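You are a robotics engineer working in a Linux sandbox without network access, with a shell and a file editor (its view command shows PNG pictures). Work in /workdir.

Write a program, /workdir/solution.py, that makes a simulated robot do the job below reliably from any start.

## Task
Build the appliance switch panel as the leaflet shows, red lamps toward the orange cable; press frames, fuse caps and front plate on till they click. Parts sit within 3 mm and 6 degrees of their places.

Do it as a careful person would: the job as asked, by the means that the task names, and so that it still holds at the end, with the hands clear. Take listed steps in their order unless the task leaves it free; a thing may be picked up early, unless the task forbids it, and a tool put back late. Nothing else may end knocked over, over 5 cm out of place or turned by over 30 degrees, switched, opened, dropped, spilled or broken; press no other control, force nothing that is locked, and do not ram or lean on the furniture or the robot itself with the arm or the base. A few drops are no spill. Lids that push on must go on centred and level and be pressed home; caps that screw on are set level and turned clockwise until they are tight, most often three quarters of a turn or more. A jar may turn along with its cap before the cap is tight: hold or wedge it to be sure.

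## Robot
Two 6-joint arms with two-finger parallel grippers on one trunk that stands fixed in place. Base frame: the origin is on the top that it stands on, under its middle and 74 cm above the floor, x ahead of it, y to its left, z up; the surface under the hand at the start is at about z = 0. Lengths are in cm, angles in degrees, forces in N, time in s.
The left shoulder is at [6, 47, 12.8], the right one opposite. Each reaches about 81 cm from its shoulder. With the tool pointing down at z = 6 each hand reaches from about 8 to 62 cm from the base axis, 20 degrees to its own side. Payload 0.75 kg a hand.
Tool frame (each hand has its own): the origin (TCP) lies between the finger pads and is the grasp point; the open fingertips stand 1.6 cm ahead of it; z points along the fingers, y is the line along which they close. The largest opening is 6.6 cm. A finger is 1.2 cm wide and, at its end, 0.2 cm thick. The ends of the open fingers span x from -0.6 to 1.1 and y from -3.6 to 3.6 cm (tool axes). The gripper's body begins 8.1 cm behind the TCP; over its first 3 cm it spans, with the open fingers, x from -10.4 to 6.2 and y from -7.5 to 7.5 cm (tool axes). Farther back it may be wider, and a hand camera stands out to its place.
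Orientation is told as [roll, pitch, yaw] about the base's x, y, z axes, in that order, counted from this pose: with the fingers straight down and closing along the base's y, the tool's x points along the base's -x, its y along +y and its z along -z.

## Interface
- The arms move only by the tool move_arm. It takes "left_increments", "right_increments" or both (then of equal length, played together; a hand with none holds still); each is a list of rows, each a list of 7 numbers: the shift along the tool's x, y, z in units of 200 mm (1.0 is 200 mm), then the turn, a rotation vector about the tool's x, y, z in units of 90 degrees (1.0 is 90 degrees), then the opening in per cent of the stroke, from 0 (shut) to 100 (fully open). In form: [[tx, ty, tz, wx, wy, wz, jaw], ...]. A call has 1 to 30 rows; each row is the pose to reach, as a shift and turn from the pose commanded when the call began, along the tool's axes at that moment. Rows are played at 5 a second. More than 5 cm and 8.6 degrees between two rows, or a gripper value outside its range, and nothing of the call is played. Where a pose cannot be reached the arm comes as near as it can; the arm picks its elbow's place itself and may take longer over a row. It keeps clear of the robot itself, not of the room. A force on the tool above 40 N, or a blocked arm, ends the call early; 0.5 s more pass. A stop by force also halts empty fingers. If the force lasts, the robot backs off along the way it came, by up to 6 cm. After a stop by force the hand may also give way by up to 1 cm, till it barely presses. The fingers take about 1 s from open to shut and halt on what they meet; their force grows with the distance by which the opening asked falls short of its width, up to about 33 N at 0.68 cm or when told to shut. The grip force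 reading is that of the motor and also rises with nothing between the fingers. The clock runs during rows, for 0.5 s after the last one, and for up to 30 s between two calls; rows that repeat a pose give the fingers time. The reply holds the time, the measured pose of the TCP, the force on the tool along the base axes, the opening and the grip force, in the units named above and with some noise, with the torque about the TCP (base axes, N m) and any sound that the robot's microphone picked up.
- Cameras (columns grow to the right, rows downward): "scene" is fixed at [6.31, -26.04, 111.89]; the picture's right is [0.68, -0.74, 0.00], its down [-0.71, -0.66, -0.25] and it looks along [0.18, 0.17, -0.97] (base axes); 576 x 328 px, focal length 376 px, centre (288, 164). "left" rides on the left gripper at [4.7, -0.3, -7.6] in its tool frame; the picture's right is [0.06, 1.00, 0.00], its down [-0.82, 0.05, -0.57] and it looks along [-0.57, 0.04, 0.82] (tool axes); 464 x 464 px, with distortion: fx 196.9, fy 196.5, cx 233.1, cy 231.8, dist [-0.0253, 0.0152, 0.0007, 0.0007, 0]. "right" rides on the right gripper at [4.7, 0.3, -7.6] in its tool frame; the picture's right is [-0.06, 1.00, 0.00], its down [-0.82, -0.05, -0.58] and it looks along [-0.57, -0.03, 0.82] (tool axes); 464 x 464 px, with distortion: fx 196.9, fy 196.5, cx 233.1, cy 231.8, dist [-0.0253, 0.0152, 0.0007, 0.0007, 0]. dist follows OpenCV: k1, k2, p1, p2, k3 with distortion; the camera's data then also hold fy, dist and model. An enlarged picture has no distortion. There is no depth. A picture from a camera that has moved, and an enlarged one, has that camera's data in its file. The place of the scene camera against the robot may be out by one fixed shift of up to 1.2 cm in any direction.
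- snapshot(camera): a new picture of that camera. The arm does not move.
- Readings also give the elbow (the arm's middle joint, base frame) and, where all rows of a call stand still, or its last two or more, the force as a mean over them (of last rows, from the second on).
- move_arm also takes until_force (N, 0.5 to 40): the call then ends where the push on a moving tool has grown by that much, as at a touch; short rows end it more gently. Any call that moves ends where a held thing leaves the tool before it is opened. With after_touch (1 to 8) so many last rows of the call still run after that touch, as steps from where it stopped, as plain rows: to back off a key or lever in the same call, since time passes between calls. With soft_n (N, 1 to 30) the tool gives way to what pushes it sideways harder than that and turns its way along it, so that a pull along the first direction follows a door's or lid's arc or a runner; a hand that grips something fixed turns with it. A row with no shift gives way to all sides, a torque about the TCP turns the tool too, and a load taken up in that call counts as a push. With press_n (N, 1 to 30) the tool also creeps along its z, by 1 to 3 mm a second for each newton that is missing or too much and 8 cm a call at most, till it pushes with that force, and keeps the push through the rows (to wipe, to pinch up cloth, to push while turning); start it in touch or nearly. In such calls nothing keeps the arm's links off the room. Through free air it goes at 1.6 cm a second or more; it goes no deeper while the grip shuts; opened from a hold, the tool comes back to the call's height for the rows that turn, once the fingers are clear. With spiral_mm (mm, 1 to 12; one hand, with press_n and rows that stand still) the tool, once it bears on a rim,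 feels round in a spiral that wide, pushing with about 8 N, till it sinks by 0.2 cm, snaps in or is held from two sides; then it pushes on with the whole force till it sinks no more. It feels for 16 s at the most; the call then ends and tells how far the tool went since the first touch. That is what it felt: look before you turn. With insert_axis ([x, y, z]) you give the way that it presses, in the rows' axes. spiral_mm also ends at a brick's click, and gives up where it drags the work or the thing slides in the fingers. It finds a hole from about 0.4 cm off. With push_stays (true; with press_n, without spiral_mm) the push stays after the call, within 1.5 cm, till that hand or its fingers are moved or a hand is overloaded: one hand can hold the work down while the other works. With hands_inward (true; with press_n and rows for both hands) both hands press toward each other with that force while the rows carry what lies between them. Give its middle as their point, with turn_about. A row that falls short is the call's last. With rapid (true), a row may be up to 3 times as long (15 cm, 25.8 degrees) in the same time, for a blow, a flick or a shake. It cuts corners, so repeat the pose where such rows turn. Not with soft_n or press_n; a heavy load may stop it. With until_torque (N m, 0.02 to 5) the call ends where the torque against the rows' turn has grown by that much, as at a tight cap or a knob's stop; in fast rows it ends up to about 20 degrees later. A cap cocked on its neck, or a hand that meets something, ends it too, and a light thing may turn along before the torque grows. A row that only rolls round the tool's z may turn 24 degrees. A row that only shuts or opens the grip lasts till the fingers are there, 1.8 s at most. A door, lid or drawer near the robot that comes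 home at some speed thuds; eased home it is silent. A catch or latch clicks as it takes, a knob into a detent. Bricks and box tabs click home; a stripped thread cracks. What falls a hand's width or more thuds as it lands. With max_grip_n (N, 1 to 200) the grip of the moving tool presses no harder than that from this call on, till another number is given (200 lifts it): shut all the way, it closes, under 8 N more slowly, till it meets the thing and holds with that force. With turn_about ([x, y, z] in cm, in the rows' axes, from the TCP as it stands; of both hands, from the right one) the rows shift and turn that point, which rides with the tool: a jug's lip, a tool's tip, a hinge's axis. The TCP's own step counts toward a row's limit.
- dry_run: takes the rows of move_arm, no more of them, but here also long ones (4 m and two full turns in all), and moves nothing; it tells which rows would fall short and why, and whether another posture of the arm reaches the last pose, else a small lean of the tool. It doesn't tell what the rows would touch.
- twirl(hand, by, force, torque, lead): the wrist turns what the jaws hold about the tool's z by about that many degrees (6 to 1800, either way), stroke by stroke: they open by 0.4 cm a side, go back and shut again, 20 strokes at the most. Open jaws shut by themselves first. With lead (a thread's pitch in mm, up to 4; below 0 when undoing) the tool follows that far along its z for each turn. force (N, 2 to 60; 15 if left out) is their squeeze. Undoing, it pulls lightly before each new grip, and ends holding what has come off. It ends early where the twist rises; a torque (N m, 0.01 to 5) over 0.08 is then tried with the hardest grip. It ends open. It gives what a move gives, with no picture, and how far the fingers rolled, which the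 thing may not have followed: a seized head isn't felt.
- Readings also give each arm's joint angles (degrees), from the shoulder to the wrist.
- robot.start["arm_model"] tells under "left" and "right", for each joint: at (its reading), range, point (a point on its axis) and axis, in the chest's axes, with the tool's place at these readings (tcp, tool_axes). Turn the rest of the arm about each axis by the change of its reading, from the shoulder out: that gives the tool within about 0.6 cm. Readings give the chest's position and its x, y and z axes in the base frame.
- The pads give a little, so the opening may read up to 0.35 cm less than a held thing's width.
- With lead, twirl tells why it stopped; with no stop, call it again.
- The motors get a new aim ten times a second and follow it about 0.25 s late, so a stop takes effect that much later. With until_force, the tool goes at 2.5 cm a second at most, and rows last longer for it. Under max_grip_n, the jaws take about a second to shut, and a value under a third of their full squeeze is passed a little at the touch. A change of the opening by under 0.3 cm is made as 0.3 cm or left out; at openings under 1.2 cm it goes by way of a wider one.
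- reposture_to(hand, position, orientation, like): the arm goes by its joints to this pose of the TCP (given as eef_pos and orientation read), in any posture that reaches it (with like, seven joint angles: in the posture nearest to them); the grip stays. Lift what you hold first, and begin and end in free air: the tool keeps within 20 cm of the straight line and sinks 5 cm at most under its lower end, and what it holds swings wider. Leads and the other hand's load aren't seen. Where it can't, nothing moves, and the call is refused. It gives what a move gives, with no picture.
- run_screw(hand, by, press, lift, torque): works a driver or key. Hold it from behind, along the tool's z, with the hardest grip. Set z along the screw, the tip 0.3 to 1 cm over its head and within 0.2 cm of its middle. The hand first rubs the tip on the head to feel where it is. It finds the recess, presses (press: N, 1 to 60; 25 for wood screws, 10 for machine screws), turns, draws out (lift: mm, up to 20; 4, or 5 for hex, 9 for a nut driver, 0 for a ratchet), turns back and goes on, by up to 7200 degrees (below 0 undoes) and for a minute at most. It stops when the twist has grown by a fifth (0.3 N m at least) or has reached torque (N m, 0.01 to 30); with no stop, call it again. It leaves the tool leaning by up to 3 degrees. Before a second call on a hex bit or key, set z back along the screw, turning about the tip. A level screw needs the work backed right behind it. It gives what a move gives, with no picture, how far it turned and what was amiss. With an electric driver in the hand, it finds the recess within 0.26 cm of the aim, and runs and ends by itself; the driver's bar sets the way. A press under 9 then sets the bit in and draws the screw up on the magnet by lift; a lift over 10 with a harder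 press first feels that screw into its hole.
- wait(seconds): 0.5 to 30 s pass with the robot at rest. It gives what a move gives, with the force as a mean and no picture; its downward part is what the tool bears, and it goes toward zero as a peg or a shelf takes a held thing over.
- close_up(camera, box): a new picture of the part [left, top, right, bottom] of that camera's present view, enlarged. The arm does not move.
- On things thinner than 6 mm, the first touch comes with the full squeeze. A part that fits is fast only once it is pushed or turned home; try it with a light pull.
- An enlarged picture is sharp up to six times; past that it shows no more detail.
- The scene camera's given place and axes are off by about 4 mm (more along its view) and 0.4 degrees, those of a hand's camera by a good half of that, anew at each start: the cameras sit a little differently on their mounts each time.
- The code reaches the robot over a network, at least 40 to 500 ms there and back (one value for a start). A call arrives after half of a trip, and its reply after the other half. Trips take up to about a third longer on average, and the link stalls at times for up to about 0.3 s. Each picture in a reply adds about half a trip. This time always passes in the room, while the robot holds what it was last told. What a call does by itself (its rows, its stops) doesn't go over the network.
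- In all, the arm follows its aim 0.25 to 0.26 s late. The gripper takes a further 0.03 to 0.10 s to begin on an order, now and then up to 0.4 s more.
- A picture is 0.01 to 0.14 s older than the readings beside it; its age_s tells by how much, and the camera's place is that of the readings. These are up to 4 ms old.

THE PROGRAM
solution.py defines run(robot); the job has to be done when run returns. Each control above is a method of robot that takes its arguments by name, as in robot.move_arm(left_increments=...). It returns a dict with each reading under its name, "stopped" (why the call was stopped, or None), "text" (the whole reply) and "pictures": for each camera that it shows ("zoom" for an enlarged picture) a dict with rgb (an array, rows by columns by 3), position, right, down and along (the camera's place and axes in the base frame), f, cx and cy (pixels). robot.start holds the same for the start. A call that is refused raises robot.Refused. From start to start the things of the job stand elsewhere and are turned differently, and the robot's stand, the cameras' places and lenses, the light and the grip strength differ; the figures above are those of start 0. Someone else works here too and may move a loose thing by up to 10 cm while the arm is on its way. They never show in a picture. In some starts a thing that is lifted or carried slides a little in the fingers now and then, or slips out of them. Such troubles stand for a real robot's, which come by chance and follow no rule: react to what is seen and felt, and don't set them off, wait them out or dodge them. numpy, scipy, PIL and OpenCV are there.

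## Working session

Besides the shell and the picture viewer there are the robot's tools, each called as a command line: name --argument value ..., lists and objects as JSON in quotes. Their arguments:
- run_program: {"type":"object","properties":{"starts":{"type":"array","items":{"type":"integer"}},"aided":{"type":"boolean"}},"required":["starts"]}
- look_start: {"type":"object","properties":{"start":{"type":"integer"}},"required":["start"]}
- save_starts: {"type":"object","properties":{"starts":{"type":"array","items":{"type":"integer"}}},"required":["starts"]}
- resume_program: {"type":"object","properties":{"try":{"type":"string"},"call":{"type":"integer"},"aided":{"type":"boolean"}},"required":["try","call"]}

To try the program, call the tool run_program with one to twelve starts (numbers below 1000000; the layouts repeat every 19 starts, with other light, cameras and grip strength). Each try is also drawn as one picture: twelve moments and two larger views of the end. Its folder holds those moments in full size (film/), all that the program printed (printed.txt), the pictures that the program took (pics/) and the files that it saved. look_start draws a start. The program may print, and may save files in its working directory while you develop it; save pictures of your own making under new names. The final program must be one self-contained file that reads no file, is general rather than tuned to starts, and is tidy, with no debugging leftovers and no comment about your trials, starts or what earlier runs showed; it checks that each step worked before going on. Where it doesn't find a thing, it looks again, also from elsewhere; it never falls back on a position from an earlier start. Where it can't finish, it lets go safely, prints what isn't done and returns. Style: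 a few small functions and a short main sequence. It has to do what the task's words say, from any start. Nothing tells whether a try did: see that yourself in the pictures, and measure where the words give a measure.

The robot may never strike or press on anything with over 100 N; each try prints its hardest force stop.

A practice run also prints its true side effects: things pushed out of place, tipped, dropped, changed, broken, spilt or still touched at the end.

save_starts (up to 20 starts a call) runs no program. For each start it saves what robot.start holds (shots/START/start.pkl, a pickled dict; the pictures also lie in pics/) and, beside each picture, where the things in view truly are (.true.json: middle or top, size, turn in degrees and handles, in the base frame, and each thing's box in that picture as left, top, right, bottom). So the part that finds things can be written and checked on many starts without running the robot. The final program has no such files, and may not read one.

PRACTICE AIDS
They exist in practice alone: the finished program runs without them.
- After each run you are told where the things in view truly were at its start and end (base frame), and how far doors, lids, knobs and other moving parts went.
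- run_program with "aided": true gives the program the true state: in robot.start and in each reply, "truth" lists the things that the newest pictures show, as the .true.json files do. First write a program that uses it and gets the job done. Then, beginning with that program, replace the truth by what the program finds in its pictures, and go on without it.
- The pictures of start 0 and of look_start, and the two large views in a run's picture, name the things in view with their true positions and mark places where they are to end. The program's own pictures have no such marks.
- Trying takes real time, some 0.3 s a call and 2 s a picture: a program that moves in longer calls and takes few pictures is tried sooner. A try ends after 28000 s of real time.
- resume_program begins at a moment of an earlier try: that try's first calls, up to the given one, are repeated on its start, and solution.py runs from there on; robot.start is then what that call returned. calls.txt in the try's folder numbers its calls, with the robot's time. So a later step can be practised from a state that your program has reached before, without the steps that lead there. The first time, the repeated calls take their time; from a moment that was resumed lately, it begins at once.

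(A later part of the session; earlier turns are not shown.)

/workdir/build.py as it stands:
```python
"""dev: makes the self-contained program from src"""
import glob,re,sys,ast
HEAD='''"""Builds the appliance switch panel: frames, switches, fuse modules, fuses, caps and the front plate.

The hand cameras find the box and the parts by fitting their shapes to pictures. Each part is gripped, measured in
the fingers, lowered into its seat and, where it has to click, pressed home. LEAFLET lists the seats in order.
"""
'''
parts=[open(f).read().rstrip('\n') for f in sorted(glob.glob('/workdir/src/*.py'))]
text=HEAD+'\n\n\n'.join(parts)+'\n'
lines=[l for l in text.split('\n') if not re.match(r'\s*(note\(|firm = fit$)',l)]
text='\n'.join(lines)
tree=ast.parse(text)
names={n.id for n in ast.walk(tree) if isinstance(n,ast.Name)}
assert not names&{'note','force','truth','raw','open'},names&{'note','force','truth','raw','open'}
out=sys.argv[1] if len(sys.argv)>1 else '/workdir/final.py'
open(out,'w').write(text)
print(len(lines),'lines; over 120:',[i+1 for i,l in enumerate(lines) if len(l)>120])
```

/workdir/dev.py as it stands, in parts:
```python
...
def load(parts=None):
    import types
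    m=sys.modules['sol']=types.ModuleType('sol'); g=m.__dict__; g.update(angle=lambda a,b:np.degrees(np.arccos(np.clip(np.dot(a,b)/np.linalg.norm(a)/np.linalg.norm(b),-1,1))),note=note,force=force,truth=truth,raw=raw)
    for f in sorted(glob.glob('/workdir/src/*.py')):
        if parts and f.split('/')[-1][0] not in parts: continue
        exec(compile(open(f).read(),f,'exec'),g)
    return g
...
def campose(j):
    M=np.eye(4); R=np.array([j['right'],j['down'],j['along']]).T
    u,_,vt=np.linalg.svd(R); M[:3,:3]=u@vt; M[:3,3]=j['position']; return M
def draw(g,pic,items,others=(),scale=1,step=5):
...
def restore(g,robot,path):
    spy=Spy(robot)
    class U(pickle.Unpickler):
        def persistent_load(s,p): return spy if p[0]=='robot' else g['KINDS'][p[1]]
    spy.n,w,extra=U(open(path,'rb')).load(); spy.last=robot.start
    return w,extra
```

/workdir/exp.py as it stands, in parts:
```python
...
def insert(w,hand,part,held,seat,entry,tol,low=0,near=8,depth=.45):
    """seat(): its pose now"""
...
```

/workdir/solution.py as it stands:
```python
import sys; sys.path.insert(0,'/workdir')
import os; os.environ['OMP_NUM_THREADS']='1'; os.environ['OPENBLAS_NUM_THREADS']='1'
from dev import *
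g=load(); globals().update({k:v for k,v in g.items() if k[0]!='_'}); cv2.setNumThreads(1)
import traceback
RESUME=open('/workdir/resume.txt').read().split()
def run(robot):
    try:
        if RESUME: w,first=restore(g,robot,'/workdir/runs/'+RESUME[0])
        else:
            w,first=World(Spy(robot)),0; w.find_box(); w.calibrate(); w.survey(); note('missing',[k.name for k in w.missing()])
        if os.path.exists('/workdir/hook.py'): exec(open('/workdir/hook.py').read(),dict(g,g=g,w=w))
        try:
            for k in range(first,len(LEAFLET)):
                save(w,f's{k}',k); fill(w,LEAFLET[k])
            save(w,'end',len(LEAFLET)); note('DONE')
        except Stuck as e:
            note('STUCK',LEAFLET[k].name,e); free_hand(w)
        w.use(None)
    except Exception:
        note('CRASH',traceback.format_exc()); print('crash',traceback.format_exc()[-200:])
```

View /workdir/pics/m.png

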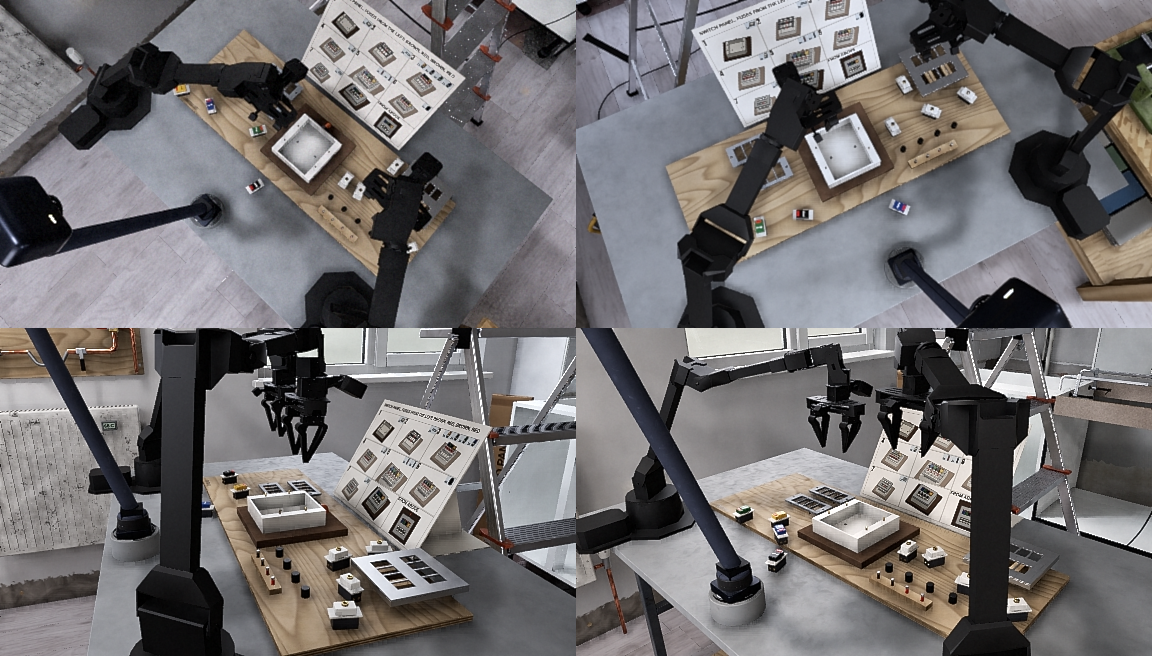

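```bash
cd /workdir; cat > /tmp/leaf.py <<'E'
import cv2,json,numpy as np,sys,glob,pickle
sys.path.insert(0,'/workdir')
from dev import *
g=load(); out=[]
for s in range(133,152):
    run=glob.glob(f'runs/06[12]_start{s}')[0]
    class R: start={};Refused=Exception
    w,_=restore(g,R,run+'/s0.pkl'); B=w.bench
    U,V=np.meshgrid(np.linspace(22,-22,440),np.linspace(11,0,140))
    P=g['apply'](B,np.stack([18.6+0.79*V,U,V-6.65],-1))
    best=None
    for f in sorted(glob.glob(run+'/pics/*.png'))[:400]:
        j=json.load(open(f[:-4]+'.json'))
        if 'scene' in f or 'position' not in j: continue
        M=campose(j); q=g['apply'](np.linalg.inv(M),P[::10,::10]); 
        px=j['f']*q[...,:2]/np.maximum(q[...,2:],.1)+[j['cx'],j['cy']]
        im=None
        H,W=(464,464)
        if 'zoom' in f:
            im=cv2.imread(f); H,W=im.shape[:2]
        ok=((px>0)&(px<[W,H])).all(-1)&(q[...,2]>3)
        sc=ok[:,16:].mean()*min(j['f']/np.linalg.norm(q,axis=-1).mean(),14)
        if ok[:,16:].mean()<.5: continue
        im=cv2.imread(f) if im is None else im
        q=g['apply'](np.linalg.inv(M),P); px=(j['f']*q[...,:2]/np.maximum(q[...,2:],.1)+[j['cx'],j['cy']]).astype(np.float32)
        r=cv2.remap(im,px[...,0],px[...,1],cv2.INTER_CUBIC)
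        sc*= (r[:,160:].mean(-1)>70).mean()**2
        if best is None or sc>best[0]: best=(sc,r)
    r=best[1][:,120:].copy(); cv2.putText(r,str(s),(2,14),0,.5,(0,0,255),1); out.append(r)
out.append(out[0]*0)
cv2.imwrite('pics/m.png',np.vstack([np.hstack(out[k:k+4]) for k in range(0,20,4)]))
E
timeout 550 python3 /tmp/leaf.py
```

```text
(no output)
```

View /workdir/pics/m.png

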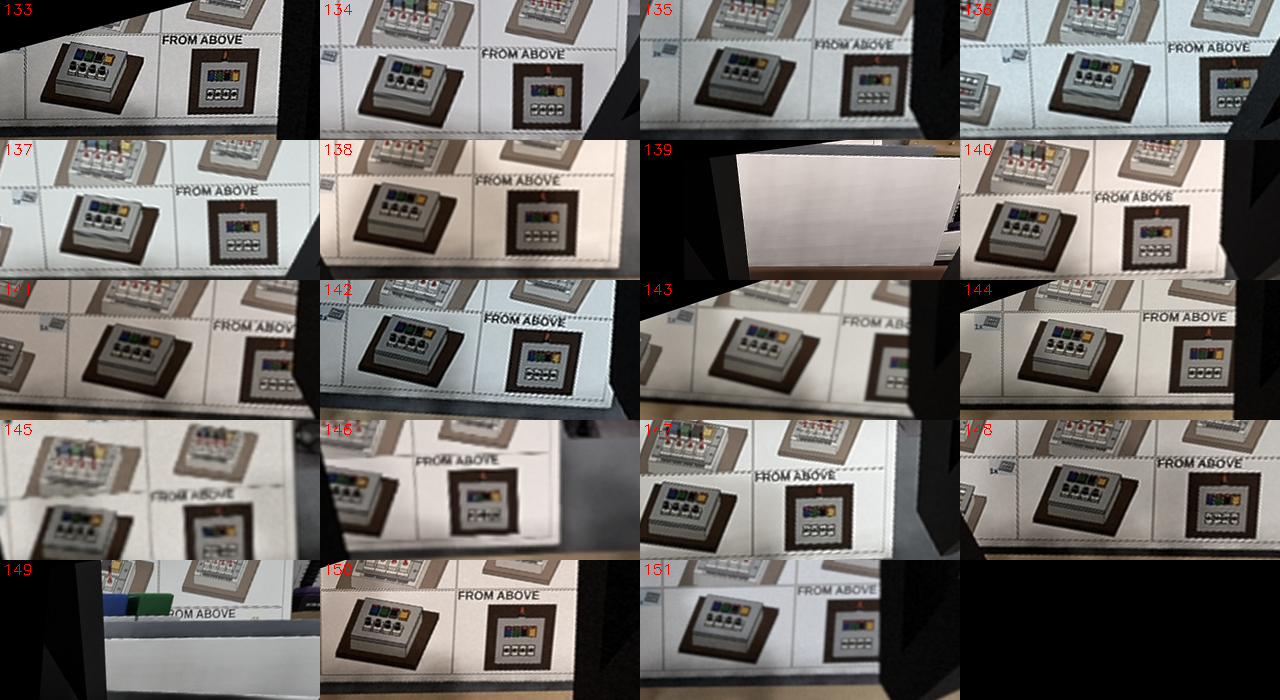

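```bash
cd /workdir; cat > /tmp/leaf2.py <<'E'
import cv2,json,numpy as np,sys,glob,pickle,os,re
sys.path.insert(0,'/workdir')
from dev import *
g=load(); cand={k:[] for k in range(19)}
class R: start={};Refused=Exception
def warp(f,P):
    j=json.load(open(f[:-4]+'.json')); M=campose(j); im=cv2.imread(f)
    q=g['apply'](np.linalg.inv(M),P); px=(j['f']*q[...,:2]/np.maximum(q[...,2:],.1)+[j['cx'],j['cy']]).astype(np.float32)
    res=np.linalg.norm(px[len(px)//2,-1]-px[len(px)//2,0])*np.linalg.norm(px[-1,200]-px[0,200])
    return cv2.remap(im,px[...,0],px[...,1],cv2.INTER_CUBIC),res
U,V=np.meshgrid(np.linspace(24,-24,420),np.linspace(29,21,60))
low=[]
for run in glob.glob('runs/0[3-6]*_start*'):
    if not os.path.exists(run+'/s0.pkl'): continue
    try: w,_=restore(g,R,run+'/s0.pkl'); B=w.bench
    except Exception: continue
    s=int(run.split('start')[1]); P=g['apply'](B,np.stack([18.6+0.79*V,U,V-6.65],-1))
    f=run+'/pics/000_scene.png'
    if not os.path.exists(f): continue
    r,res=warp(f,P); cand[s%19].append((res*(r[:,130:400].mean(-1)>90).mean()**4,s,r))
    if s%19 in (139%19,149%19):
        U2,V2=np.meshgrid(np.linspace(10,-22,420),np.linspace(10,0,120)); r,res=warp(f,g['apply'](B,np.stack([18.6+0.79*V2,U2,V2-6.65],-1))); low.append((s%19,-res*(r.mean(-1)>60).mean()**4,s,r))
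out=[]
for k in range(19):
    c=sorted(cand[k],key=lambda c:-c[0]); r=c[0][2].copy(); cv2.putText(r,str(k),(2,54),0,.5,(0,0,255),1); out.append(r)
out+=[out[0]*0]*2
rows=[np.hstack(out[k:k+3]) for k in range(0,21,3)]
for k in (139%19,149%19):
    c=sorted([l for l in low if l[0]==k],key=lambda l:l[1])[:3]; rows.append(np.hstack([l[3] for l in c]+[c[0][3]*0]*(3-len(c))))
cv2.imwrite('pics/m.png',np.vstack(rows))
E
timeout 550 python3 /tmp/leaf2.py
```

```text
(no output)
```

View /workdir/pics/m.png

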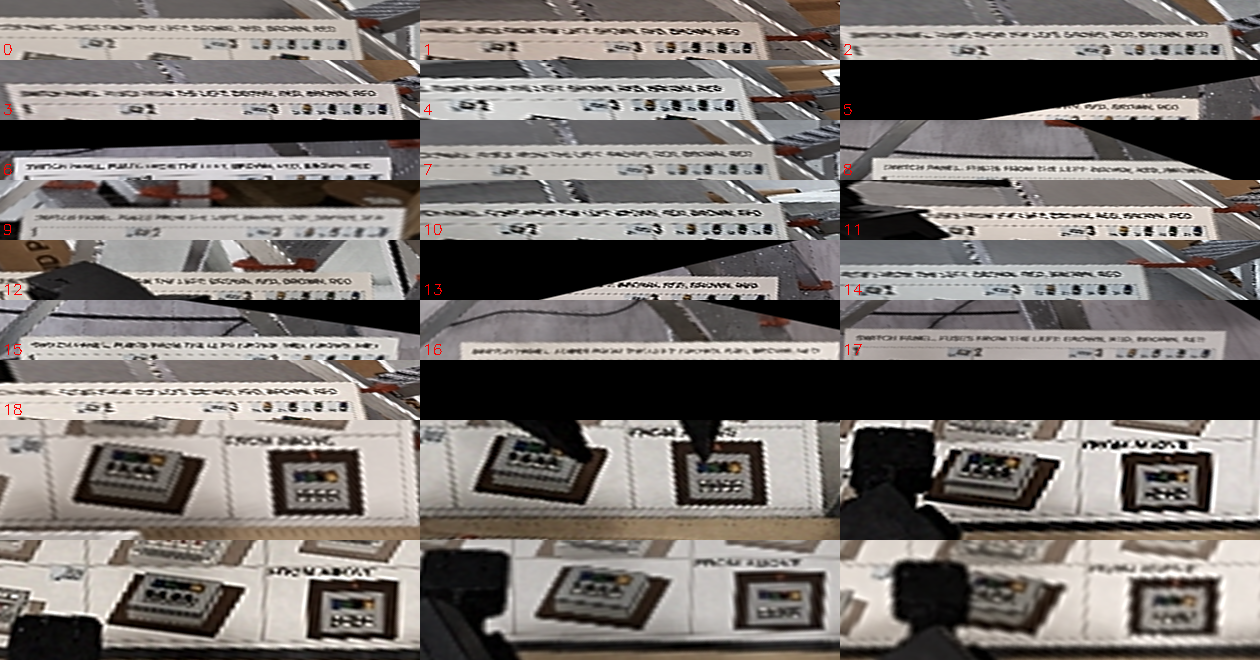

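```bash
cd /workdir; python3 build.py && cp final.py solution.py && cp final.py old/final_063.py; python3 -m pyflakes solution.py 2>&1 | head
```

```text
1518 lines; over 120: []
python3.13: No module named pyflakes
```

run_program --starts '[152,153,154,155,156,157,158,159,160,161,162,163]'

```text
start 152: the program ran to its end; ended at 1120 s after 759 calls; force stops 0; side effects: none; picture: runs/063_start152/film.png
truly, at the start (base frame, cm): fridge switch module middle [24.0, 22.5, 3.1], turned -33.0 degrees; fuse module middle [34.3, -24.0, 3.3], turned -86.0 degrees; hood switch module middle [28.0, 5.9, 3.1], turned -122.0 degrees; fuse module middle [31.2, -49.8, 3.3], turned -121.0 degrees; cartridge fuse middle [23.0, -32.3, 2.5], turned -90.0 degrees; washer switch module middle [14.9, -5.2, 1.9], turned 76.0 degrees; fuse module middle [34.5, -29.1, 3.3], turned -72.0 degrees; hob switch module middle [21.6, 33.1, 3.1], turned 55.0 degrees; fuse module middle [47.5, -32.2, 3.3], turned 89.0 degrees; cartridge fuse middle [23.0, -35.9, 2.5], turned -90.0 degrees; grid frame middle [45.5, 12.0, 2.3], turned -90.0 degrees; grid frame middle [36.7, 12.0, 2.3], turned -90.0 degrees; fuse cap middle [27.7, -24.0, 2.1], turned -90.0 degrees; fuse cap middle [27.7, -29.2, 2.1], turned -90.0 degrees; fuse cap middle [27.7, -34.4, 2.1], turned -90.0 degrees; fuse cap middle [27.7, -39.6, 2.1], turned -90.0 degrees
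truly, at the end (base frame, cm): fridge switch module middle [36.6, -5.2, 6.9], turned -90.0 degrees; fuse module middle [30.6, -5.2, 7.1], turned -90.0 degrees; hood switch module middle [36.6, -7.8, 6.9], turned -91.0 degrees; fuse module middle [30.6, -12.7, 7.1], turned -90.0 degrees; washer switch module middle [36.5, -10.3, 6.9], turned -90.0 degrees; fuse module middle [30.6, -7.7, 7.1], turned -90.0 degrees; hob switch module middle [36.6, -12.8, 6.9], turned -90.0 degrees; fuse module middle [30.5, -10.2, 7.1], turned 89.0 degrees; grid frame middle [30.6, -9.0, 6.9], turned -90.0 degrees; grid frame middle [36.6, -9.0, 6.9], turned -90.0 degrees; fuse cap middle [30.6, -5.2, 9.6], turned 147.0 degrees; fuse cap middle [30.6, -7.7, 9.6], turned 69.0 degrees; fuse cap middle [30.5, -10.2, 9.6], turned 136.0 degrees; fuse cap middle [30.6, -12.7, 9.6], turned 167.0 degrees; front plate middle [33.6, -9.0, 7.2], turned 89.0 degrees; switch box middle [34.6, -9.0, 4.3], turned -90.0 degrees
The panel is built.

start 153: the program ran to its end; ended at 937 s after 697 calls; force stops 0; side effects: none; picture: runs/063_start153/film.png
truly, at the start (base frame, cm): fridge switch module middle [14.1, -5.8, 1.9], turned 131.0 degrees; fuse module middle [34.3, -14.0, 3.3], turned -86.0 degrees; cartridge fuse middle [23.0, -15.1, 2.5], turned -90.0 degrees; hood switch module middle [24.8, 28.1, 3.1], turned -105.0 degrees; fuse module middle [33.6, -25.5, 3.3], turned -49.0 degrees; washer switch module middle [22.9, 17.2, 3.1], turned -27.0 degrees; fuse module middle [44.0, -22.5, 3.3], turned 93.0 degrees; cartridge fuse middle [23.0, -18.7, 2.5], turned -90.0 degrees; fuse module middle [33.5, -36.6, 3.3], turned -65.0 degrees; cartridge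 fuse middle [23.0, -25.9, 2.5], turned -90.0 degrees; grid frame middle [45.5, 22.0, 2.3], turned -90.0 degrees; grid frame middle [36.7, 22.0, 2.3], turned -90.0 degrees; fuse cap middle [27.7, -14.0, 2.1], turned -90.0 degrees; fuse cap middle [27.7, -19.2, 2.1], turned -90.0 degrees; fuse cap middle [27.7, -24.4, 2.1], turned -90.0 degrees; fuse cap middle [27.7, -29.6, 2.1], turned -90.0 degrees
truly, at the end (base frame, cm): fridge switch module middle [36.6, 4.6, 6.9], turned -90.0 degrees; fuse module middle [30.6, 4.6, 7.1], turned 90.0 degrees; cartridge fuse middle [30.5, 4.6, 8.8], turned 161.0 degrees; hood switch module middle [36.5, 2.1, 6.9], turned -90.0 degrees; fuse module middle [30.6, -0.5, 7.1], turned -90.0 degrees; washer switch module middle [36.6, -0.4, 6.9], turned -90.0 degrees; fuse module middle [30.5, 2.1, 7.1], turned 89.0 degrees; hob switch module middle [36.5, -3.0, 6.9], turned -90.0 degrees; fuse module middle [30.5, -3.0, 7.1], turned -90.0 degrees; grid frame middle [30.6, 0.9, 6.9], turned -90.0 degrees; grid frame middle [36.6, 0.8, 6.9], turned 90.0 degrees; fuse cap middle [30.6, 4.6, 9.6], turned 165.0 degrees; fuse cap middle [30.5, 2.1, 9.6], turned 42.0 degrees; fuse cap middle [30.6, -0.5, 9.6], turned 45.0 degrees; fuse cap middle [30.5, -3.0, 9.6], turned 52.0 degrees; front plate middle [33.6, 0.8, 7.2], turned 90.0 degrees
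The panel is built.

start 154: the program ran to its end; ended at 1248 s after 772 calls; force stops 0; side effects: none; picture: runs/063_start154/film.png
truly, at the start (base frame, cm): fridge switch module middle [16.4, 15.3, 1.9], turned 75.0 degrees; fuse module middle [37.1, -22.0, 3.3], turned 102.0 degrees; cartridge fuse middle [23.0, -15.1, 2.5], turned -90.0 degrees; hood switch module middle [14.8, 33.7, 1.2], turned -147.0 degrees; fuse module middle [45.9, -21.7, 3.3], turned 72.0 degrees; washer switch module middle [26.9, 36.7, 3.1], turned -77.0 degrees; fuse module middle [30.6, -39.3, 3.3], turned 77.0 degrees; hob switch module middle [27.5, 22.8, 3.1], turned -77.0 degrees; fuse module middle [34.7, -32.3, 3.3], turned -171.0 degrees; grid frame middle [45.5, 22.0, 2.3], turned -90.0 degrees; grid frame middle [36.7, 22.0, 2.3], turned -90.0 degrees; fuse cap middle [27.7, -14.0, 2.1], turned -90.0 degrees; fuse cap middle [27.7, -19.2, 2.1], turned -90.0 degrees; fuse cap middle [27.7, -24.4, 2.1], turned -90.0 degrees; fuse cap middle [27.7, -29.6, 2.1], turned -90.0 degrees; front plate middle [45.5, -32.5, 3.9], turned -90.0 degrees
truly, at the end (base frame, cm): fridge switch module middle [36.6, 4.6, 6.9], turned -91.0 degrees; fuse module middle [30.5, 4.6, 7.1], turned -90.0 degrees; cartridge fuse middle [30.5, 4.5, 8.8], turned 15.0 degrees; hood switch module middle [36.6, 2.1, 6.9], turned -90.0 degrees; fuse module middle [30.6, 2.0, 7.1], turned -90.0 degrees; washer switch module middle [36.6, -0.5, 6.9], turned -91.0 degrees; fuse module middle [30.6, -3.0, 7.1], turned -90.0 degrees; hob switch module middle [36.5, -3.0, 6.9], turned -90.0 degrees; fuse module middle [30.6, -0.5, 7.1], turned -90.0 degrees; grid frame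 middle [30.6, 0.8, 6.9], turned -90.0 degrees; grid frame middle [36.6, 0.8, 6.9], turned 90.0 degrees; fuse cap middle [30.5, 4.6, 9.6], turned 165.0 degrees; fuse cap middle [30.6, 2.0, 9.6], turned 32.0 degrees; fuse cap middle [30.6, -0.5, 9.6], turned 46.0 degrees; fuse cap middle [30.6, -3.0, 9.6], turned 57.0 degrees; front plate middle [33.6, 0.8, 7.2], turned 90.0 degrees
The panel is built.

start 155: the program ran to its end; ended at 1211 s after 754 calls; force stops 0; side effects: none; picture: runs/063_start155/film.png
truly, at the start (base frame, cm): fridge switch module middle [20.2, 12.9, 3.1], turned 158.0 degrees; fuse module middle [34.3, -14.0, 3.3], turned -86.0 degrees; cartridge fuse middle [23.0, -15.1, 2.5], turned -90.0 degrees; hood switch module middle [20.5, 28.4, 3.1], turned 91.0 degrees; fuse module middle [36.2, -19.6, 3.3], turned -113.0 degrees; cartridge fuse middle [23.0, -22.3, 2.5], turned -90.0 degrees; washer switch module middle [13.7, 6.0, 1.9], turned -71.0 degrees; fuse module middle [31.1, -40.3, 3.3], turned 50.0 degrees; cartridge fuse middle [23.0, -18.7, 2.5], turned -90.0 degrees; hob switch module middle [24.7, 19.0, 3.1], turned 82.0 degrees; fuse module middle [32.3, -30.2, 3.3], turned 15.0 degrees; cartridge fuse middle [23.0, -25.9, 2.5], turned -90.0 degrees; grid frame middle [45.5, 22.0, 2.3], turned -90.0 degrees; grid frame middle [36.7, 22.0, 2.3], turned -90.0 degrees; fuse cap middle [27.7, -14.0, 2.1], turned -90.0 degrees; fuse cap middle [27.7, -19.2, 2.1], turned -90.0 degrees
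truly, at the end (base frame, cm): fridge switch module middle [36.4, 5.1, 6.9], turned -89.0 degrees; fuse module middle [30.4, 4.9, 7.1], turned -90.0 degrees; cartridge fuse middle [30.4, 4.8, 8.8], turned 17.0 degrees; hood switch module middle [36.4, 2.5, 6.9], turned -89.0 degrees; fuse module middle [30.4, 2.4, 7.1], turned 90.0 degrees; washer switch module middle [36.5, -0.1, 6.9], turned -89.0 degrees; fuse module middle [30.5, -2.7, 7.1], turned 90.0 degrees; hob switch module middle [36.5, -2.6, 6.9], turned -89.0 degrees; fuse module middle [30.5, -0.2, 7.1], turned 90.0 degrees; grid frame middle [30.5, 1.1, 6.9], turned -90.0 degrees; grid frame middle [36.5, 1.2, 6.9], turned 91.0 degrees; fuse cap middle [30.4, 4.9, 9.6], turned 164.0 degrees; fuse cap middle [30.4, 2.4, 9.6], turned 23.0 degrees; fuse cap middle [30.5, -0.2, 9.6], turned 47.0 degrees; fuse cap middle [30.5, -2.7, 9.6], turned 76.0 degrees; front plate middle [33.5, 1.2, 7.2], turned -90.0 degrees
The panel is built.

start 156: the program ran to its end; ended at 1208 s after 776 calls; force stops 0; side effects: none; picture: runs/063_start156/film.png
truly, at the start (base frame, cm): fridge switch module middle [17.2, 25.3, 2.4], turned -63.0 degrees; fuse module middle [34.3, -9.0, 3.3], turned -86.0 degrees; cartridge fuse middle [23.0, -10.1, 2.5], turned -90.0 degrees; hood switch module middle [15.5, 11.8, 1.2], turned -156.0 degrees; fuse module middle [35.7, -14.8, 3.3], turned -116.0 degrees; cartridge fuse middle [23.0, -17.3, 2.5], turned -90.0 degrees; washer switch module middle [16.3, -6.5, 1.9], turned -62.0 degrees; fuse module middle [32.2, -24.0, 3.3], turned 170.0 degrees; cartridge fuse middle [23.0, -13.7, 2.5], turned -90.0 degrees; hob switch module middle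 [20.1, 33.7, 3.1], turned -86.0 degrees; fuse module middle [32.5, -34.4, 3.3], turned 145.0 degrees; cartridge fuse middle [23.0, -20.9, 2.5], turned -90.0 degrees; grid frame middle [45.5, 27.0, 2.3], turned -90.0 degrees; grid frame middle [36.7, 27.0, 2.3], turned -90.0 degrees; fuse cap middle [27.7, -9.0, 2.1], turned -90.0 degrees; fuse cap middle [27.7, -14.2, 2.1], turned -90.0 degrees
truly, at the end (base frame, cm): fridge switch module middle [36.5, 9.7, 6.9], turned -89.0 degrees; fuse module middle [30.4, 9.6, 7.1], turned -89.0 degrees; cartridge fuse middle [30.4, 9.6, 8.8], turned -26.0 degrees; hood switch module middle [36.5, 7.1, 6.9], turned -89.0 degrees; fuse module middle [30.5, 7.1, 7.1], turned 90.0 degrees; washer switch module middle [36.5, 4.6, 6.9], turned -89.0 degrees; fuse module middle [30.5, 4.5, 7.1], turned 90.0 degrees; hob switch module middle [36.6, 2.1, 6.9], turned -90.0 degrees; fuse module middle [30.5, 2.0, 7.1], turned 90.0 degrees; grid frame middle [30.5, 5.8, 6.9], turned -89.0 degrees; grid frame middle [36.5, 5.9, 6.9], turned 91.0 degrees; fuse cap middle [30.4, 9.6, 9.6], turned -42.0 degrees; fuse cap middle [30.5, 7.1, 9.6], turned 171.0 degrees; fuse cap middle [30.5, 4.5, 9.6], turned 166.0 degrees; fuse cap middle [30.5, 2.0, 9.6], turned 171.0 degrees; front plate middle [33.5, 5.8, 7.2], turned -90.0 degrees
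The panel is built.

start 157: the program ran to its end; ended at 1112 s after 825 calls; force stops 0; side effects: none; picture: runs/063_start157/film.png
truly, at the start (base frame, cm): fridge switch module middle [16.0, 13.1, 1.9], turned -25.0 degrees; fuse module middle [34.3, -9.0, 3.3], turned -86.0 degrees; cartridge fuse middle [23.0, -10.1, 2.5], turned -90.0 degrees; hood switch module middle [15.5, 25.3, 1.9], turned -58.0 degrees; fuse module middle [33.9, -14.6, 3.3], turned -89.0 degrees; cartridge fuse middle [23.0, -17.3, 2.5], turned -90.0 degrees; washer switch module middle [20.8, 16.6, 3.1], turned 178.0 degrees; fuse module middle [34.3, -20.2, 3.3], turned -92.0 degrees; cartridge fuse middle [23.0, -13.7, 2.5], turned -90.0 degrees; hob switch module middle [23.1, 31.4, 3.1], turned -1.0 degrees; fuse module middle [32.1, -29.7, 3.3], turned -2.0 degrees; cartridge fuse middle [23.0, -20.9, 2.5], turned -90.0 degrees; grid frame middle [45.5, 27.0, 2.3], turned -90.0 degrees; grid frame middle [36.7, 27.0, 2.3], turned -90.0 degrees; fuse cap middle [27.0, -7.3, 2.1], turned -127.0 degrees; fuse cap middle [27.7, -14.2, 2.1], turned -90.0 degrees
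truly, at the end (base frame, cm): fridge switch module middle [30.6, 2.3, 6.9], turned 90.0 degrees; fuse module middle [36.5, 2.3, 7.1], turned -90.0 degrees; hood switch module middle [30.5, 4.9, 6.9], turned 90.0 degrees; fuse module middle [36.5, 4.8, 7.1], turned 90.0 degrees; washer switch module middle [30.6, 7.3, 6.9], turned 90.0 degrees; fuse module middle [36.6, 7.3, 7.1], turned 90.0 degrees; hob switch module middle [30.6, 9.9, 6.9], turned 90.0 degrees; fuse module middle [36.5, 9.9, 7.1], turned -90.0 degrees; grid frame middle [36.5, 6.1, 6.9], turned -90.0 degrees; grid frame middle [30.5, 6.1, 6.9], turned -90.0 degrees; fuse cap middle [36.5, 2.3, 9.6], turned -107.0 degrees; fuse cap middle [36.5, 4.8, 9.6], turned -176.0 degrees; fuse cap middle [36.6, 7.3, 9.6], turned 30.0 degrees; fuse cap middle [36.5, 9.9, 9.6], turned 28.0 degrees; front plate middle [33.5, 6.1, 7.2], turned 90.0 degrees; switch box middle [34.5, 6.1, 4.3], turned -90.0 degrees
The panel is built.

start 158: the program ran to its end; ended at 845 s after 410 calls; force stops 0; side effects: gs switch4 on the floor; picture: runs/063_start158/film.png
truly, at the start (base frame, cm): fridge switch module middle [15.0, 14.2, 1.9], turned 4.0 degrees; fuse module middle [34.3, -9.0, 3.3], turned -86.0 degrees; cartridge fuse middle [23.0, -10.1, 2.5], turned -90.0 degrees; hood switch module middle [26.8, 42.8, 3.1], turned -141.0 degrees; fuse module middle [33.9, -14.6, 3.3], turned -89.0 degrees; cartridge fuse middle [23.0, -17.3, 2.5], turned -90.0 degrees; washer switch module middle [17.4, 26.5, 2.4], turned 106.0 degrees; fuse module middle [34.3, -20.2, 3.3], turned -92.0 degrees; cartridge fuse middle [23.0, -13.7, 2.5], turned -90.0 degrees; hob switch module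 middle [15.7, 7.9, 1.2], turned 150.0 degrees; fuse module middle [33.5, -29.8, 3.3], turned 62.0 degrees; cartridge fuse middle [23.0, -20.9, 2.5], turned -90.0 degrees; grid frame middle [45.5, 27.0, 2.3], turned -90.0 degrees; grid frame middle [36.7, 27.0, 2.3], turned -90.0 degrees; fuse cap middle [27.7, -9.0, 2.1], turned -90.0 degrees; fuse cap middle [27.7, -14.2, 2.1], turned -90.0 degrees
truly, at the end (base frame, cm): fridge switch module middle [36.5, 9.9, 6.9], turned -90.0 degrees; fuse module middle [34.3, -9.0, 3.3], turned -86.0 degrees; hood switch module middle [36.5, 7.4, 6.9], turned -90.0 degrees; fuse module middle [33.9, -14.6, 3.3], turned -89.0 degrees; cartridge fuse middle [23.0, -17.3, 2.5], turned -90.0 degrees; washer switch module middle [36.5, 4.7, 6.9], turned -90.0 degrees; fuse module middle [34.3, -20.2, 3.3], turned -92.0 degrees; fuse module middle [33.5, -29.8, 3.3], turned 62.0 degrees; cartridge fuse middle [23.0, -20.9, 2.5], turned -90.0 degrees; grid frame middle [30.5, 6.0, 6.9], turned -90.0 degrees; grid frame middle [36.5, 6.0, 6.9], turned -90.0 degrees; fuse cap middle [27.7, -9.0, 2.1], turned -90.0 degrees; fuse cap middle [27.7, -14.2, 2.1], turned -90.0 degrees; fuse cap middle [27.7, -19.4, 2.1], turned -90.0 degrees; fuse cap middle [27.7, -24.6, 2.1], turned -90.0 degrees; front plate middle [45.5, -27.5, 3.9], turned -90.0 degrees
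Stopped because no part for it could be found and reached. Not done: yellow switch at x 3, y -3.81 in the box; fuse module at x -3, y 3.81 in the box; fuse module at x -3, y 1.27 in the box; fuse module at x -3, y -1.27 in the box; fuse module at x -3, y -3.81 in the box; brown fuse at x -3, y 3.81 in the box; red fuse at x -3, y 1.27 in the box; brown fuse at x -3, y -1.27 in the box; red fuse at x -3, y -3.81 in the box; cap at x -3, y 3.81 in the box; cap at x -3, y 1.27 in the box; cap at x -3, y -1.27 in the box; cap at x -3, y -3.81 in the box; plate at x 0, y 0 in the box

start 159: the program ran to its end; ended at 1077 s after 677 calls; force stops 0; side effects: none; picture: runs/063_start159/film.png
truly, at the start (base frame, cm): fridge switch module middle [13.3, 6.5, 1.9], turned 13.0 degrees; fuse module middle [32.3, -35.7, 3.3], turned -103.0 degrees; cartridge fuse middle [23.0, -15.1, 2.5], turned -90.0 degrees; hood switch module middle [15.3, 20.1, 1.9], turned -98.0 degrees; fuse module middle [35.2, -15.5, 3.3], turned 142.0 degrees; cartridge fuse middle [23.0, -22.3, 2.5], turned -90.0 degrees; washer switch module middle [22.0, 17.9, 3.1], turned -65.0 degrees; fuse module middle [34.3, -25.2, 3.3], turned -92.0 degrees; cartridge fuse middle [23.0, -18.7, 2.5], turned -90.0 degrees; hob switch module middle [21.3, 28.8, 3.1], turned -122.0 degrees; fuse module middle [33.9, -30.8, 3.3], turned -95.0 degrees; cartridge fuse middle [23.0, -25.9, 2.5], turned -90.0 degrees; grid frame middle [45.5, 22.0, 2.3], turned -90.0 degrees; grid frame middle [36.7, 22.0, 2.3], turned -90.0 degrees; fuse cap middle [27.7, -14.0, 2.1], turned -90.0 degrees; fuse cap middle [27.7, -19.2, 2.1], turned -90.0 degrees
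truly, at the end (base frame, cm): fridge switch module middle [36.6, 4.8, 6.9], turned -90.0 degrees; fuse module middle [30.5, -2.8, 7.1], turned 89.0 degrees; cartridge fuse middle [30.5, 4.8, 8.8], turned 162.0 degrees; hood switch module middle [36.5, 2.2, 6.9], turned -91.0 degrees; fuse module middle [30.5, 4.8, 7.1], turned 89.0 degrees; cartridge fuse middle [30.5, 2.2, 8.8], turned 167.0 degrees; washer switch module middle [36.6, -0.3, 6.9], turned -91.0 degrees; fuse module middle [30.5, 2.2, 7.1], turned 90.0 degrees; cartridge fuse middle [30.6, -0.3, 8.8], turned 17.0 degrees; hob switch module middle [36.6, -2.9, 6.9], turned -91.0 degrees; fuse module middle [30.5, -0.3, 7.1], turned 89.0 degrees; cartridge fuse middle [30.5, -2.8, 8.8], turned 136.0 degrees; grid frame middle [30.6, 1.0, 6.9], turned -90.0 degrees; grid frame middle [36.6, 1.0, 6.9], turned 89.0 degrees; fuse cap middle [30.5, 4.8, 9.6], turned 165.0 degrees; fuse cap middle [30.5, 2.2, 9.6], turned 11.0 degrees
The panel is built.

start 160: the program ran to its end; ended at 1060 s after 726 calls; force stops 0; side effects: none; picture: runs/063_start160/film.png
truly, at the start (base frame, cm): fridge switch module middle [26.6, 30.4, 3.1], turned -80.0 degrees; fuse module middle [33.5, -18.5, 3.3], turned -149.0 degrees; cartridge fuse middle [23.0, -15.1, 2.5], turned -90.0 degrees; hood switch module middle [19.9, 11.5, 3.1], turned -60.0 degrees; fuse module middle [31.2, -36.6, 3.3], turned 115.0 degrees; cartridge fuse middle [23.0, -22.3, 2.5], turned -90.0 degrees; washer switch module middle [16.5, 26.8, 1.2], turned 167.0 degrees; fuse module middle [34.3, -25.2, 3.3], turned -92.0 degrees; cartridge fuse middle [23.0, -18.7, 2.5], turned -90.0 degrees; hob switch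 module middle [19.7, 1.0, 3.1], turned 58.0 degrees; fuse module middle [33.9, -30.8, 3.3], turned -95.0 degrees; cartridge fuse middle [23.0, -25.9, 2.5], turned -90.0 degrees; grid frame middle [45.5, 22.0, 2.3], turned -90.0 degrees; grid frame middle [36.7, 22.0, 2.3], turned -90.0 degrees; fuse cap middle [27.7, -14.0, 2.1], turned -90.0 degrees; fuse cap middle [27.7, -19.2, 2.1], turned -90.0 degrees
truly, at the end (base frame, cm): fridge switch module middle [36.5, 5.0, 6.9], turned -90.0 degrees; fuse module middle [30.6, 5.0, 7.1], turned 90.0 degrees; hood switch module middle [36.6, 2.5, 6.9], turned -90.0 degrees; fuse module middle [30.6, -2.6, 7.1], turned 90.0 degrees; washer switch module middle [36.6, -0.1, 6.9], turned -90.0 degrees; fuse module middle [30.5, 2.5, 7.1], turned 90.0 degrees; hob switch module middle [36.6, -2.6, 6.9], turned -90.0 degrees; fuse module middle [30.5, -0.1, 7.1], turned -90.0 degrees; grid frame middle [30.6, 1.2, 6.9], turned -90.0 degrees; grid frame middle [36.6, 1.2, 6.9], turned 90.0 degrees; fuse cap middle [30.6, 5.0, 9.6], turned 168.0 degrees; fuse cap middle [30.5, 2.5, 9.6], turned 23.0 degrees; fuse cap middle [30.5, -0.1, 9.6], turned 165.0 degrees; fuse cap middle [30.6, -2.6, 9.6], turned 45.0 degrees; front plate middle [33.6, 1.2, 7.2], turned -89.0 degrees
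The panel is built.

start 161: the program ran to its end; ended at 1196 s after 733 calls; force stops 0; side effects: none; picture: runs/063_start161/film.png
truly, at the start (base frame, cm): fridge switch module middle [17.3, -3.1, 1.9], turned 14.0 degrees; fuse module middle [34.3, -14.0, 3.3], turned -86.0 degrees; cartridge fuse middle [23.0, -15.1, 2.5], turned -90.0 degrees; hood switch module middle [23.7, 18.0, 3.1], turned -81.0 degrees; fuse module middle [33.9, -19.6, 3.3], turned -89.0 degrees; washer switch module middle [13.5, 16.8, 1.9], turned -19.0 degrees; fuse module middle [33.4, -25.6, 3.3], turned 113.0 degrees; cartridge fuse middle [23.0, -18.7, 2.5], turned -90.0 degrees; hob switch module middle [22.2, 22.4, 3.1], turned 93.0 degrees; fuse module middle [31.1, -32.5, 3.3], turned 0.0 degrees; cartridge fuse middle [23.0, -25.9, 2.5], turned -90.0 degrees; grid frame middle [45.5, 22.0, 2.3], turned -90.0 degrees; grid frame middle [36.7, 22.0, 2.3], turned -90.0 degrees; fuse cap middle [27.7, -14.0, 2.1], turned -90.0 degrees; fuse cap middle [27.7, -19.2, 2.1], turned -90.0 degrees; fuse cap middle [27.7, -24.4, 2.1], turned -90.0 degrees
truly, at the end (base frame, cm): fridge switch module middle [36.6, 4.7, 6.9], turned -90.0 degrees; fuse module middle [30.5, 4.6, 7.1], turned -90.0 degrees; cartridge fuse middle [30.6, 4.6, 8.8], turned 160.0 degrees; hood switch module middle [36.6, 2.2, 6.9], turned -90.0 degrees; fuse module middle [30.5, 2.1, 7.1], turned 90.0 degrees; washer switch module middle [36.6, -0.4, 6.9], turned -90.0 degrees; fuse module middle [30.6, -0.4, 7.1], turned -90.0 degrees; hob switch module middle [36.6, -2.9, 6.9], turned -90.0 degrees; fuse module middle [30.6, -2.9, 7.1], turned 90.0 degrees; grid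 frame middle [30.6, 0.9, 6.9], turned -90.0 degrees; grid frame middle [36.6, 0.9, 6.9], turned 90.0 degrees; fuse cap middle [30.5, 4.6, 9.6], turned 168.0 degrees; fuse cap middle [30.5, 2.1, 9.6], turned 30.0 degrees; fuse cap middle [30.6, -0.4, 9.6], turned 45.0 degrees; fuse cap middle [30.6, -2.9, 9.6], turned 177.0 degrees; front plate middle [33.6, 0.9, 7.2], turned -89.0 degrees
The panel is built.

start 162: the program ran to its end; ended at 412 s after 274 calls; force stops 0; side effects: none; picture: runs/063_start162/film.png
truly, at the start (base frame, cm): fridge switch module middle [29.2, 33.8, 3.1], turned -165.0 degrees; fuse module middle [42.1, -31.2, 3.3], turned -42.0 degrees; cartridge fuse middle [23.0, -25.1, 2.5], turned -90.0 degrees; hood switch module middle [21.4, 20.2, 3.1], turned 83.0 degrees; fuse module middle [35.1, -30.9, 3.3], turned -99.0 degrees; cartridge fuse middle [23.0, -32.3, 2.5], turned -90.0 degrees; washer switch module middle [14.5, -14.9, 1.9], turned -13.0 degrees; fuse module middle [33.9, -23.4, 3.3], turned -177.0 degrees; cartridge fuse middle [23.0, -28.7, 2.5], turned -90.0 degrees; hob switch module middle [15.7, 30.0, 1.2], turned 148.0 degrees; fuse module middle [34.5, -38.1, 3.3], turned 9.0 degrees; cartridge fuse middle [23.0, -35.9, 2.5], turned -90.0 degrees; grid frame middle [45.5, 12.0, 2.3], turned -90.0 degrees; grid frame middle [36.7, 12.0, 2.3], turned -90.0 degrees; fuse cap middle [27.7, -24.0, 2.1], turned -90.0 degrees; fuse cap middle [27.7, -29.2, 2.1], turned -90.0 degrees
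truly, at the end (base frame, cm): fridge switch module middle [36.6, -5.4, 6.9], turned -91.0 degrees; fuse module middle [42.1, -31.2, 3.3], turned -42.0 degrees; cartridge fuse middle [23.0, -25.1, 2.5], turned -90.0 degrees; hood switch module middle [36.6, -8.0, 6.9], turned -91.0 degrees; fuse module middle [35.1, -30.9, 3.3], turned -99.0 degrees; cartridge fuse middle [23.0, -32.3, 2.5], turned -90.0 degrees; washer switch module middle [36.6, -10.6, 6.9], turned -91.0 degrees; fuse module middle [33.9, -23.4, 3.3], turned -177.0 degrees; cartridge fuse middle [23.0, -28.7, 2.5], turned -90.0 degrees; hob switch module middle [15.7, 30.0, 1.2], turned 148.0 degrees; fuse module middle [34.5, -38.1, 3.3], turned 9.0 degrees; cartridge fuse middle [23.0, -35.9, 2.5], turned -90.0 degrees; grid frame middle [30.6, -9.2, 6.9], turned -91.0 degrees; grid frame middle [36.6, -9.3, 6.9], turned -91.0 degrees; fuse cap middle [27.7, -24.0, 2.1], turned -90.0 degrees; fuse cap middle [27.7, -29.2, 2.1], turned -90.0 degrees
Stopped because no part for it could be found and reached. Not done: yellow switch at x 3, y -3.81 in the box; fuse module at x -3, y 3.81 in the box; fuse module at x -3, y 1.27 in the box; fuse module at x -3, y -1.27 in the box; fuse module at x -3, y -3.81 in the box; brown fuse at x -3, y 3.81 in the box; red fuse at x -3, y 1.27 in the box; brown fuse at x -3, y -1.27 in the box; red fuse at x -3, y -3.81 in the box; cap at x -3, y 3.81 in the box; cap at x -3, y 1.27 in the box; cap at x -3, y -1.27 in the box; cap at x -3, y -3.81 in the box; plate at x 0, y 0 in the box

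start 163: the program ran to its end; ended at 1037 s after 717 calls; force stops 0; side effects: none; picture: runs/063_start163/film.png
truly, at the start (base frame, cm): fridge switch module middle [15.7, 0.4, 1.9], turned -18.0 degrees; fuse module middle [34.3, -24.0, 3.3], turned -86.0 degrees; cartridge fuse middle [23.0, -25.1, 2.5], turned -90.0 degrees; hood switch module middle [26.5, 9.1, 3.1], turned -130.0 degrees; fuse module middle [43.7, -31.4, 3.3], turned -117.0 degrees; washer switch module middle [16.1, 11.9, 1.9], turned 166.0 degrees; fuse module middle [30.5, -49.9, 3.3], turned 69.0 degrees; cartridge fuse middle [23.0, -28.7, 2.5], turned -90.0 degrees; hob switch module middle [17.6, 27.2, 2.4], turned 84.0 degrees; fuse module middle [34.1, -43.0, 3.3], turned -95.0 degrees; grid frame middle [45.5, 12.0, 2.3], turned -90.0 degrees; grid frame middle [36.7, 12.0, 2.3], turned -90.0 degrees; fuse cap middle [27.7, -24.0, 2.1], turned -90.0 degrees; fuse cap middle [27.7, -29.2, 2.1], turned -90.0 degrees; fuse cap middle [27.7, -34.4, 2.1], turned -90.0 degrees; fuse cap middle [27.7, -39.6, 2.1], turned -90.0 degrees
truly, at the end (base frame, cm): fridge switch module middle [36.5, -5.4, 6.9], turned -90.0 degrees; fuse module middle [30.5, -5.4, 7.1], turned -90.0 degrees; hood switch module middle [36.5, -7.9, 6.9], turned -90.0 degrees; fuse module middle [30.5, -7.9, 7.1], turned -90.0 degrees; washer switch module middle [36.5, -10.5, 6.9], turned -91.0 degrees; fuse module middle [30.5, -13.0, 7.1], turned 90.0 degrees; hob switch module middle [36.6, -13.0, 6.9], turned -90.0 degrees; fuse module middle [30.5, -10.5, 7.1], turned 90.0 degrees; grid frame middle [30.5, -9.2, 6.9], turned -90.0 degrees; fuse cap middle [30.5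, -5.4, 9.6], turned 30.0 degrees; fuse cap middle [30.5, -7.9, 9.6], turned 87.0 degrees; fuse cap middle [30.5, -10.5, 9.6], turned 45.0 degrees; fuse cap middle [30.5, -13.0, 9.6], turned 22.0 degrees; front plate middle [33.5, -9.2, 7.2], turned 90.0 degrees; switch box middle [34.5, -9.2, 4.3], turned -90.0 degrees; switch kit board middle [35.5, -9.0, 2.1], turned -90.0 degrees
The panel is built.
```

```bash
cd /workdir; ls runs/063_start157/pics | head -8; head -12 runs/063_start157/calls.txt; grep -h "^box" runs/06[12]_*/log.txt runs/05*/log.txt | sed 's/np.float64//g' | cut -c1-150 | awk '{print}' | python3 -c "
import sys,re
for l in sys.stdin:
    v=[float(x) for x in re.findall(r'[-\d.e]+',l[3:])]
    print(' '.join('%.2f'%x for x in v))
"
```

```text
000_left.json
000_left.png
000_right.json
000_right.png
000_scene.json
000_scene.png
004_zoom.json
004_zoom.png
1 2.8 s move_arm
2 5.2 s move_arm
3 5.3 s close_up
4 8.8 s move_arm
5 8.8 s close_up
6 11.4 s move_arm
7 11.5 s close_up
8 14.6 s move_arm
9 14.7 s close_up
10 17.6 s move_arm
11 17.6 s close_up
12 21.6 s move_arm
0.83 0.43 0.70 0.41 1.00 0.57 0.52 0.69
0.80 0.34 0.69 0.45 1.00 0.71 0.69 0.84
0.74 0.40 0.65 0.42 1.00 0.63 0.34 0.70
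0.81 0.43 0.68 0.41 1.00 0.41 0.40 0.51
0.77 0.42 0.68 0.43 1.00 0.55 0.40 0.54
0.81 0.47 0.69 0.44 1.00 0.83 0.48 0.68
0.84 0.51 0.74 0.45 1.00 0.43 0.32 0.44
0.74 0.32 0.65 0.42 1.00 0.44 0.30 0.51
0.75 0.43 0.68 0.37 1.00 0.35 0.38 0.46
0.75 0.35 0.65 0.43 1.00 0.24 0.14 0.30
0.83 0.54 0.69 0.42 1.00 0.23 0.27 0.47
0.81 0.34 0.69 0.44 1.00 0.79 0.63 0.83
0.78 0.44 0.67 0.42 1.00 0.33 0.29 0.60
0.78 0.40 0.68 0.38 0.99 0.67 0.69 0.84
0.76 0.38 0.65 0.37 1.00 0.73 0.66 0.79
0.81 0.37 0.67 0.38 1.00 0.22 0.18 0.28
0.70 0.47 0.79 0.39 0.52 0.67 1.00 0.68
0.81 0.44 0.69 0.44 0.99 0.76 0.41 0.65
0.77 0.39 0.67 0.40 1.00 0.68 0.65 0.72
0.40 0.76 0.39 0.67 0.74 0.99 0.63 0.49
0.41 0.68 0.38 0.81 0.44 0.38 0.51 1.00
0.79 0.33 0.67 0.43 1.00 0.70 0.68 0.88
0.76 0.42 0.65 0.35 1.00 0.45 0.45 0.58
0.81 0.50 0.71 0.45 1.00 0.52 0.33 0.51
0.80 0.39 0.69 0.43 0.97 0.37 0.15 0.25
0.77 0.37 0.65 0.32 1.00 0.69 0.61 0.78
0.76 0.37 0.64 0.31 1.00 0.60 0.62 0.75
0.79 0.45 0.69 0.47 1.00 0.63 0.45 0.67
0.78 0.43 0.69 0.37 1.00 0.51 0.41 0.70
0.69 0.32 0.50 0.34 1.00 0.35 0.29 0.62
0.80 0.44 0.68 0.48 1.00 0.41 0.31 0.61
0.83 0.43 0.71 0.42 1.00 0.83 0.63 0.76
0.81 0.39 0.71 0.42 1.00 0.49 0.44 0.57
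0.72 0.38 0.62 0.36 0.99 0.45 0.50 0.49
0.75 0.41 0.68 0.48 0.99 0.58 0.31 0.29
0.78 0.44 0.65 0.34 0.99 0.61 0.36 0.56
0.77 0.40 0.66 0.36 0.95 0.72 0.65 0.73
0.72 0.39 0.63 0.30 0.98 0.61 0.65 0.77
```

```bash
cd /workdir; python3 - <<'E'
import cv2,glob,numpy as np
f=sorted(x for x in glob.glob('runs/063_start157/pics/*.png') if 'zoom' in x)[:6]
print(f)
ims=[cv2.resize(cv2.imread(x),(400,400)) for x in f]
cv2.imwrite('pics/m.png',np.vstack([np.hstack(ims[:3]),np.hstack(ims[3:])]))
E
```

```text
['runs/063_start157/pics/004_zoom.png', 'runs/063_start157/pics/006_zoom.png', 'runs/063_start157/pics/009_zoom.png', 'runs/063_start157/pics/011_zoom.png', 'runs/063_start157/pics/014_zoom.png', 'runs/063_start157/pics/018_zoom.png']
```

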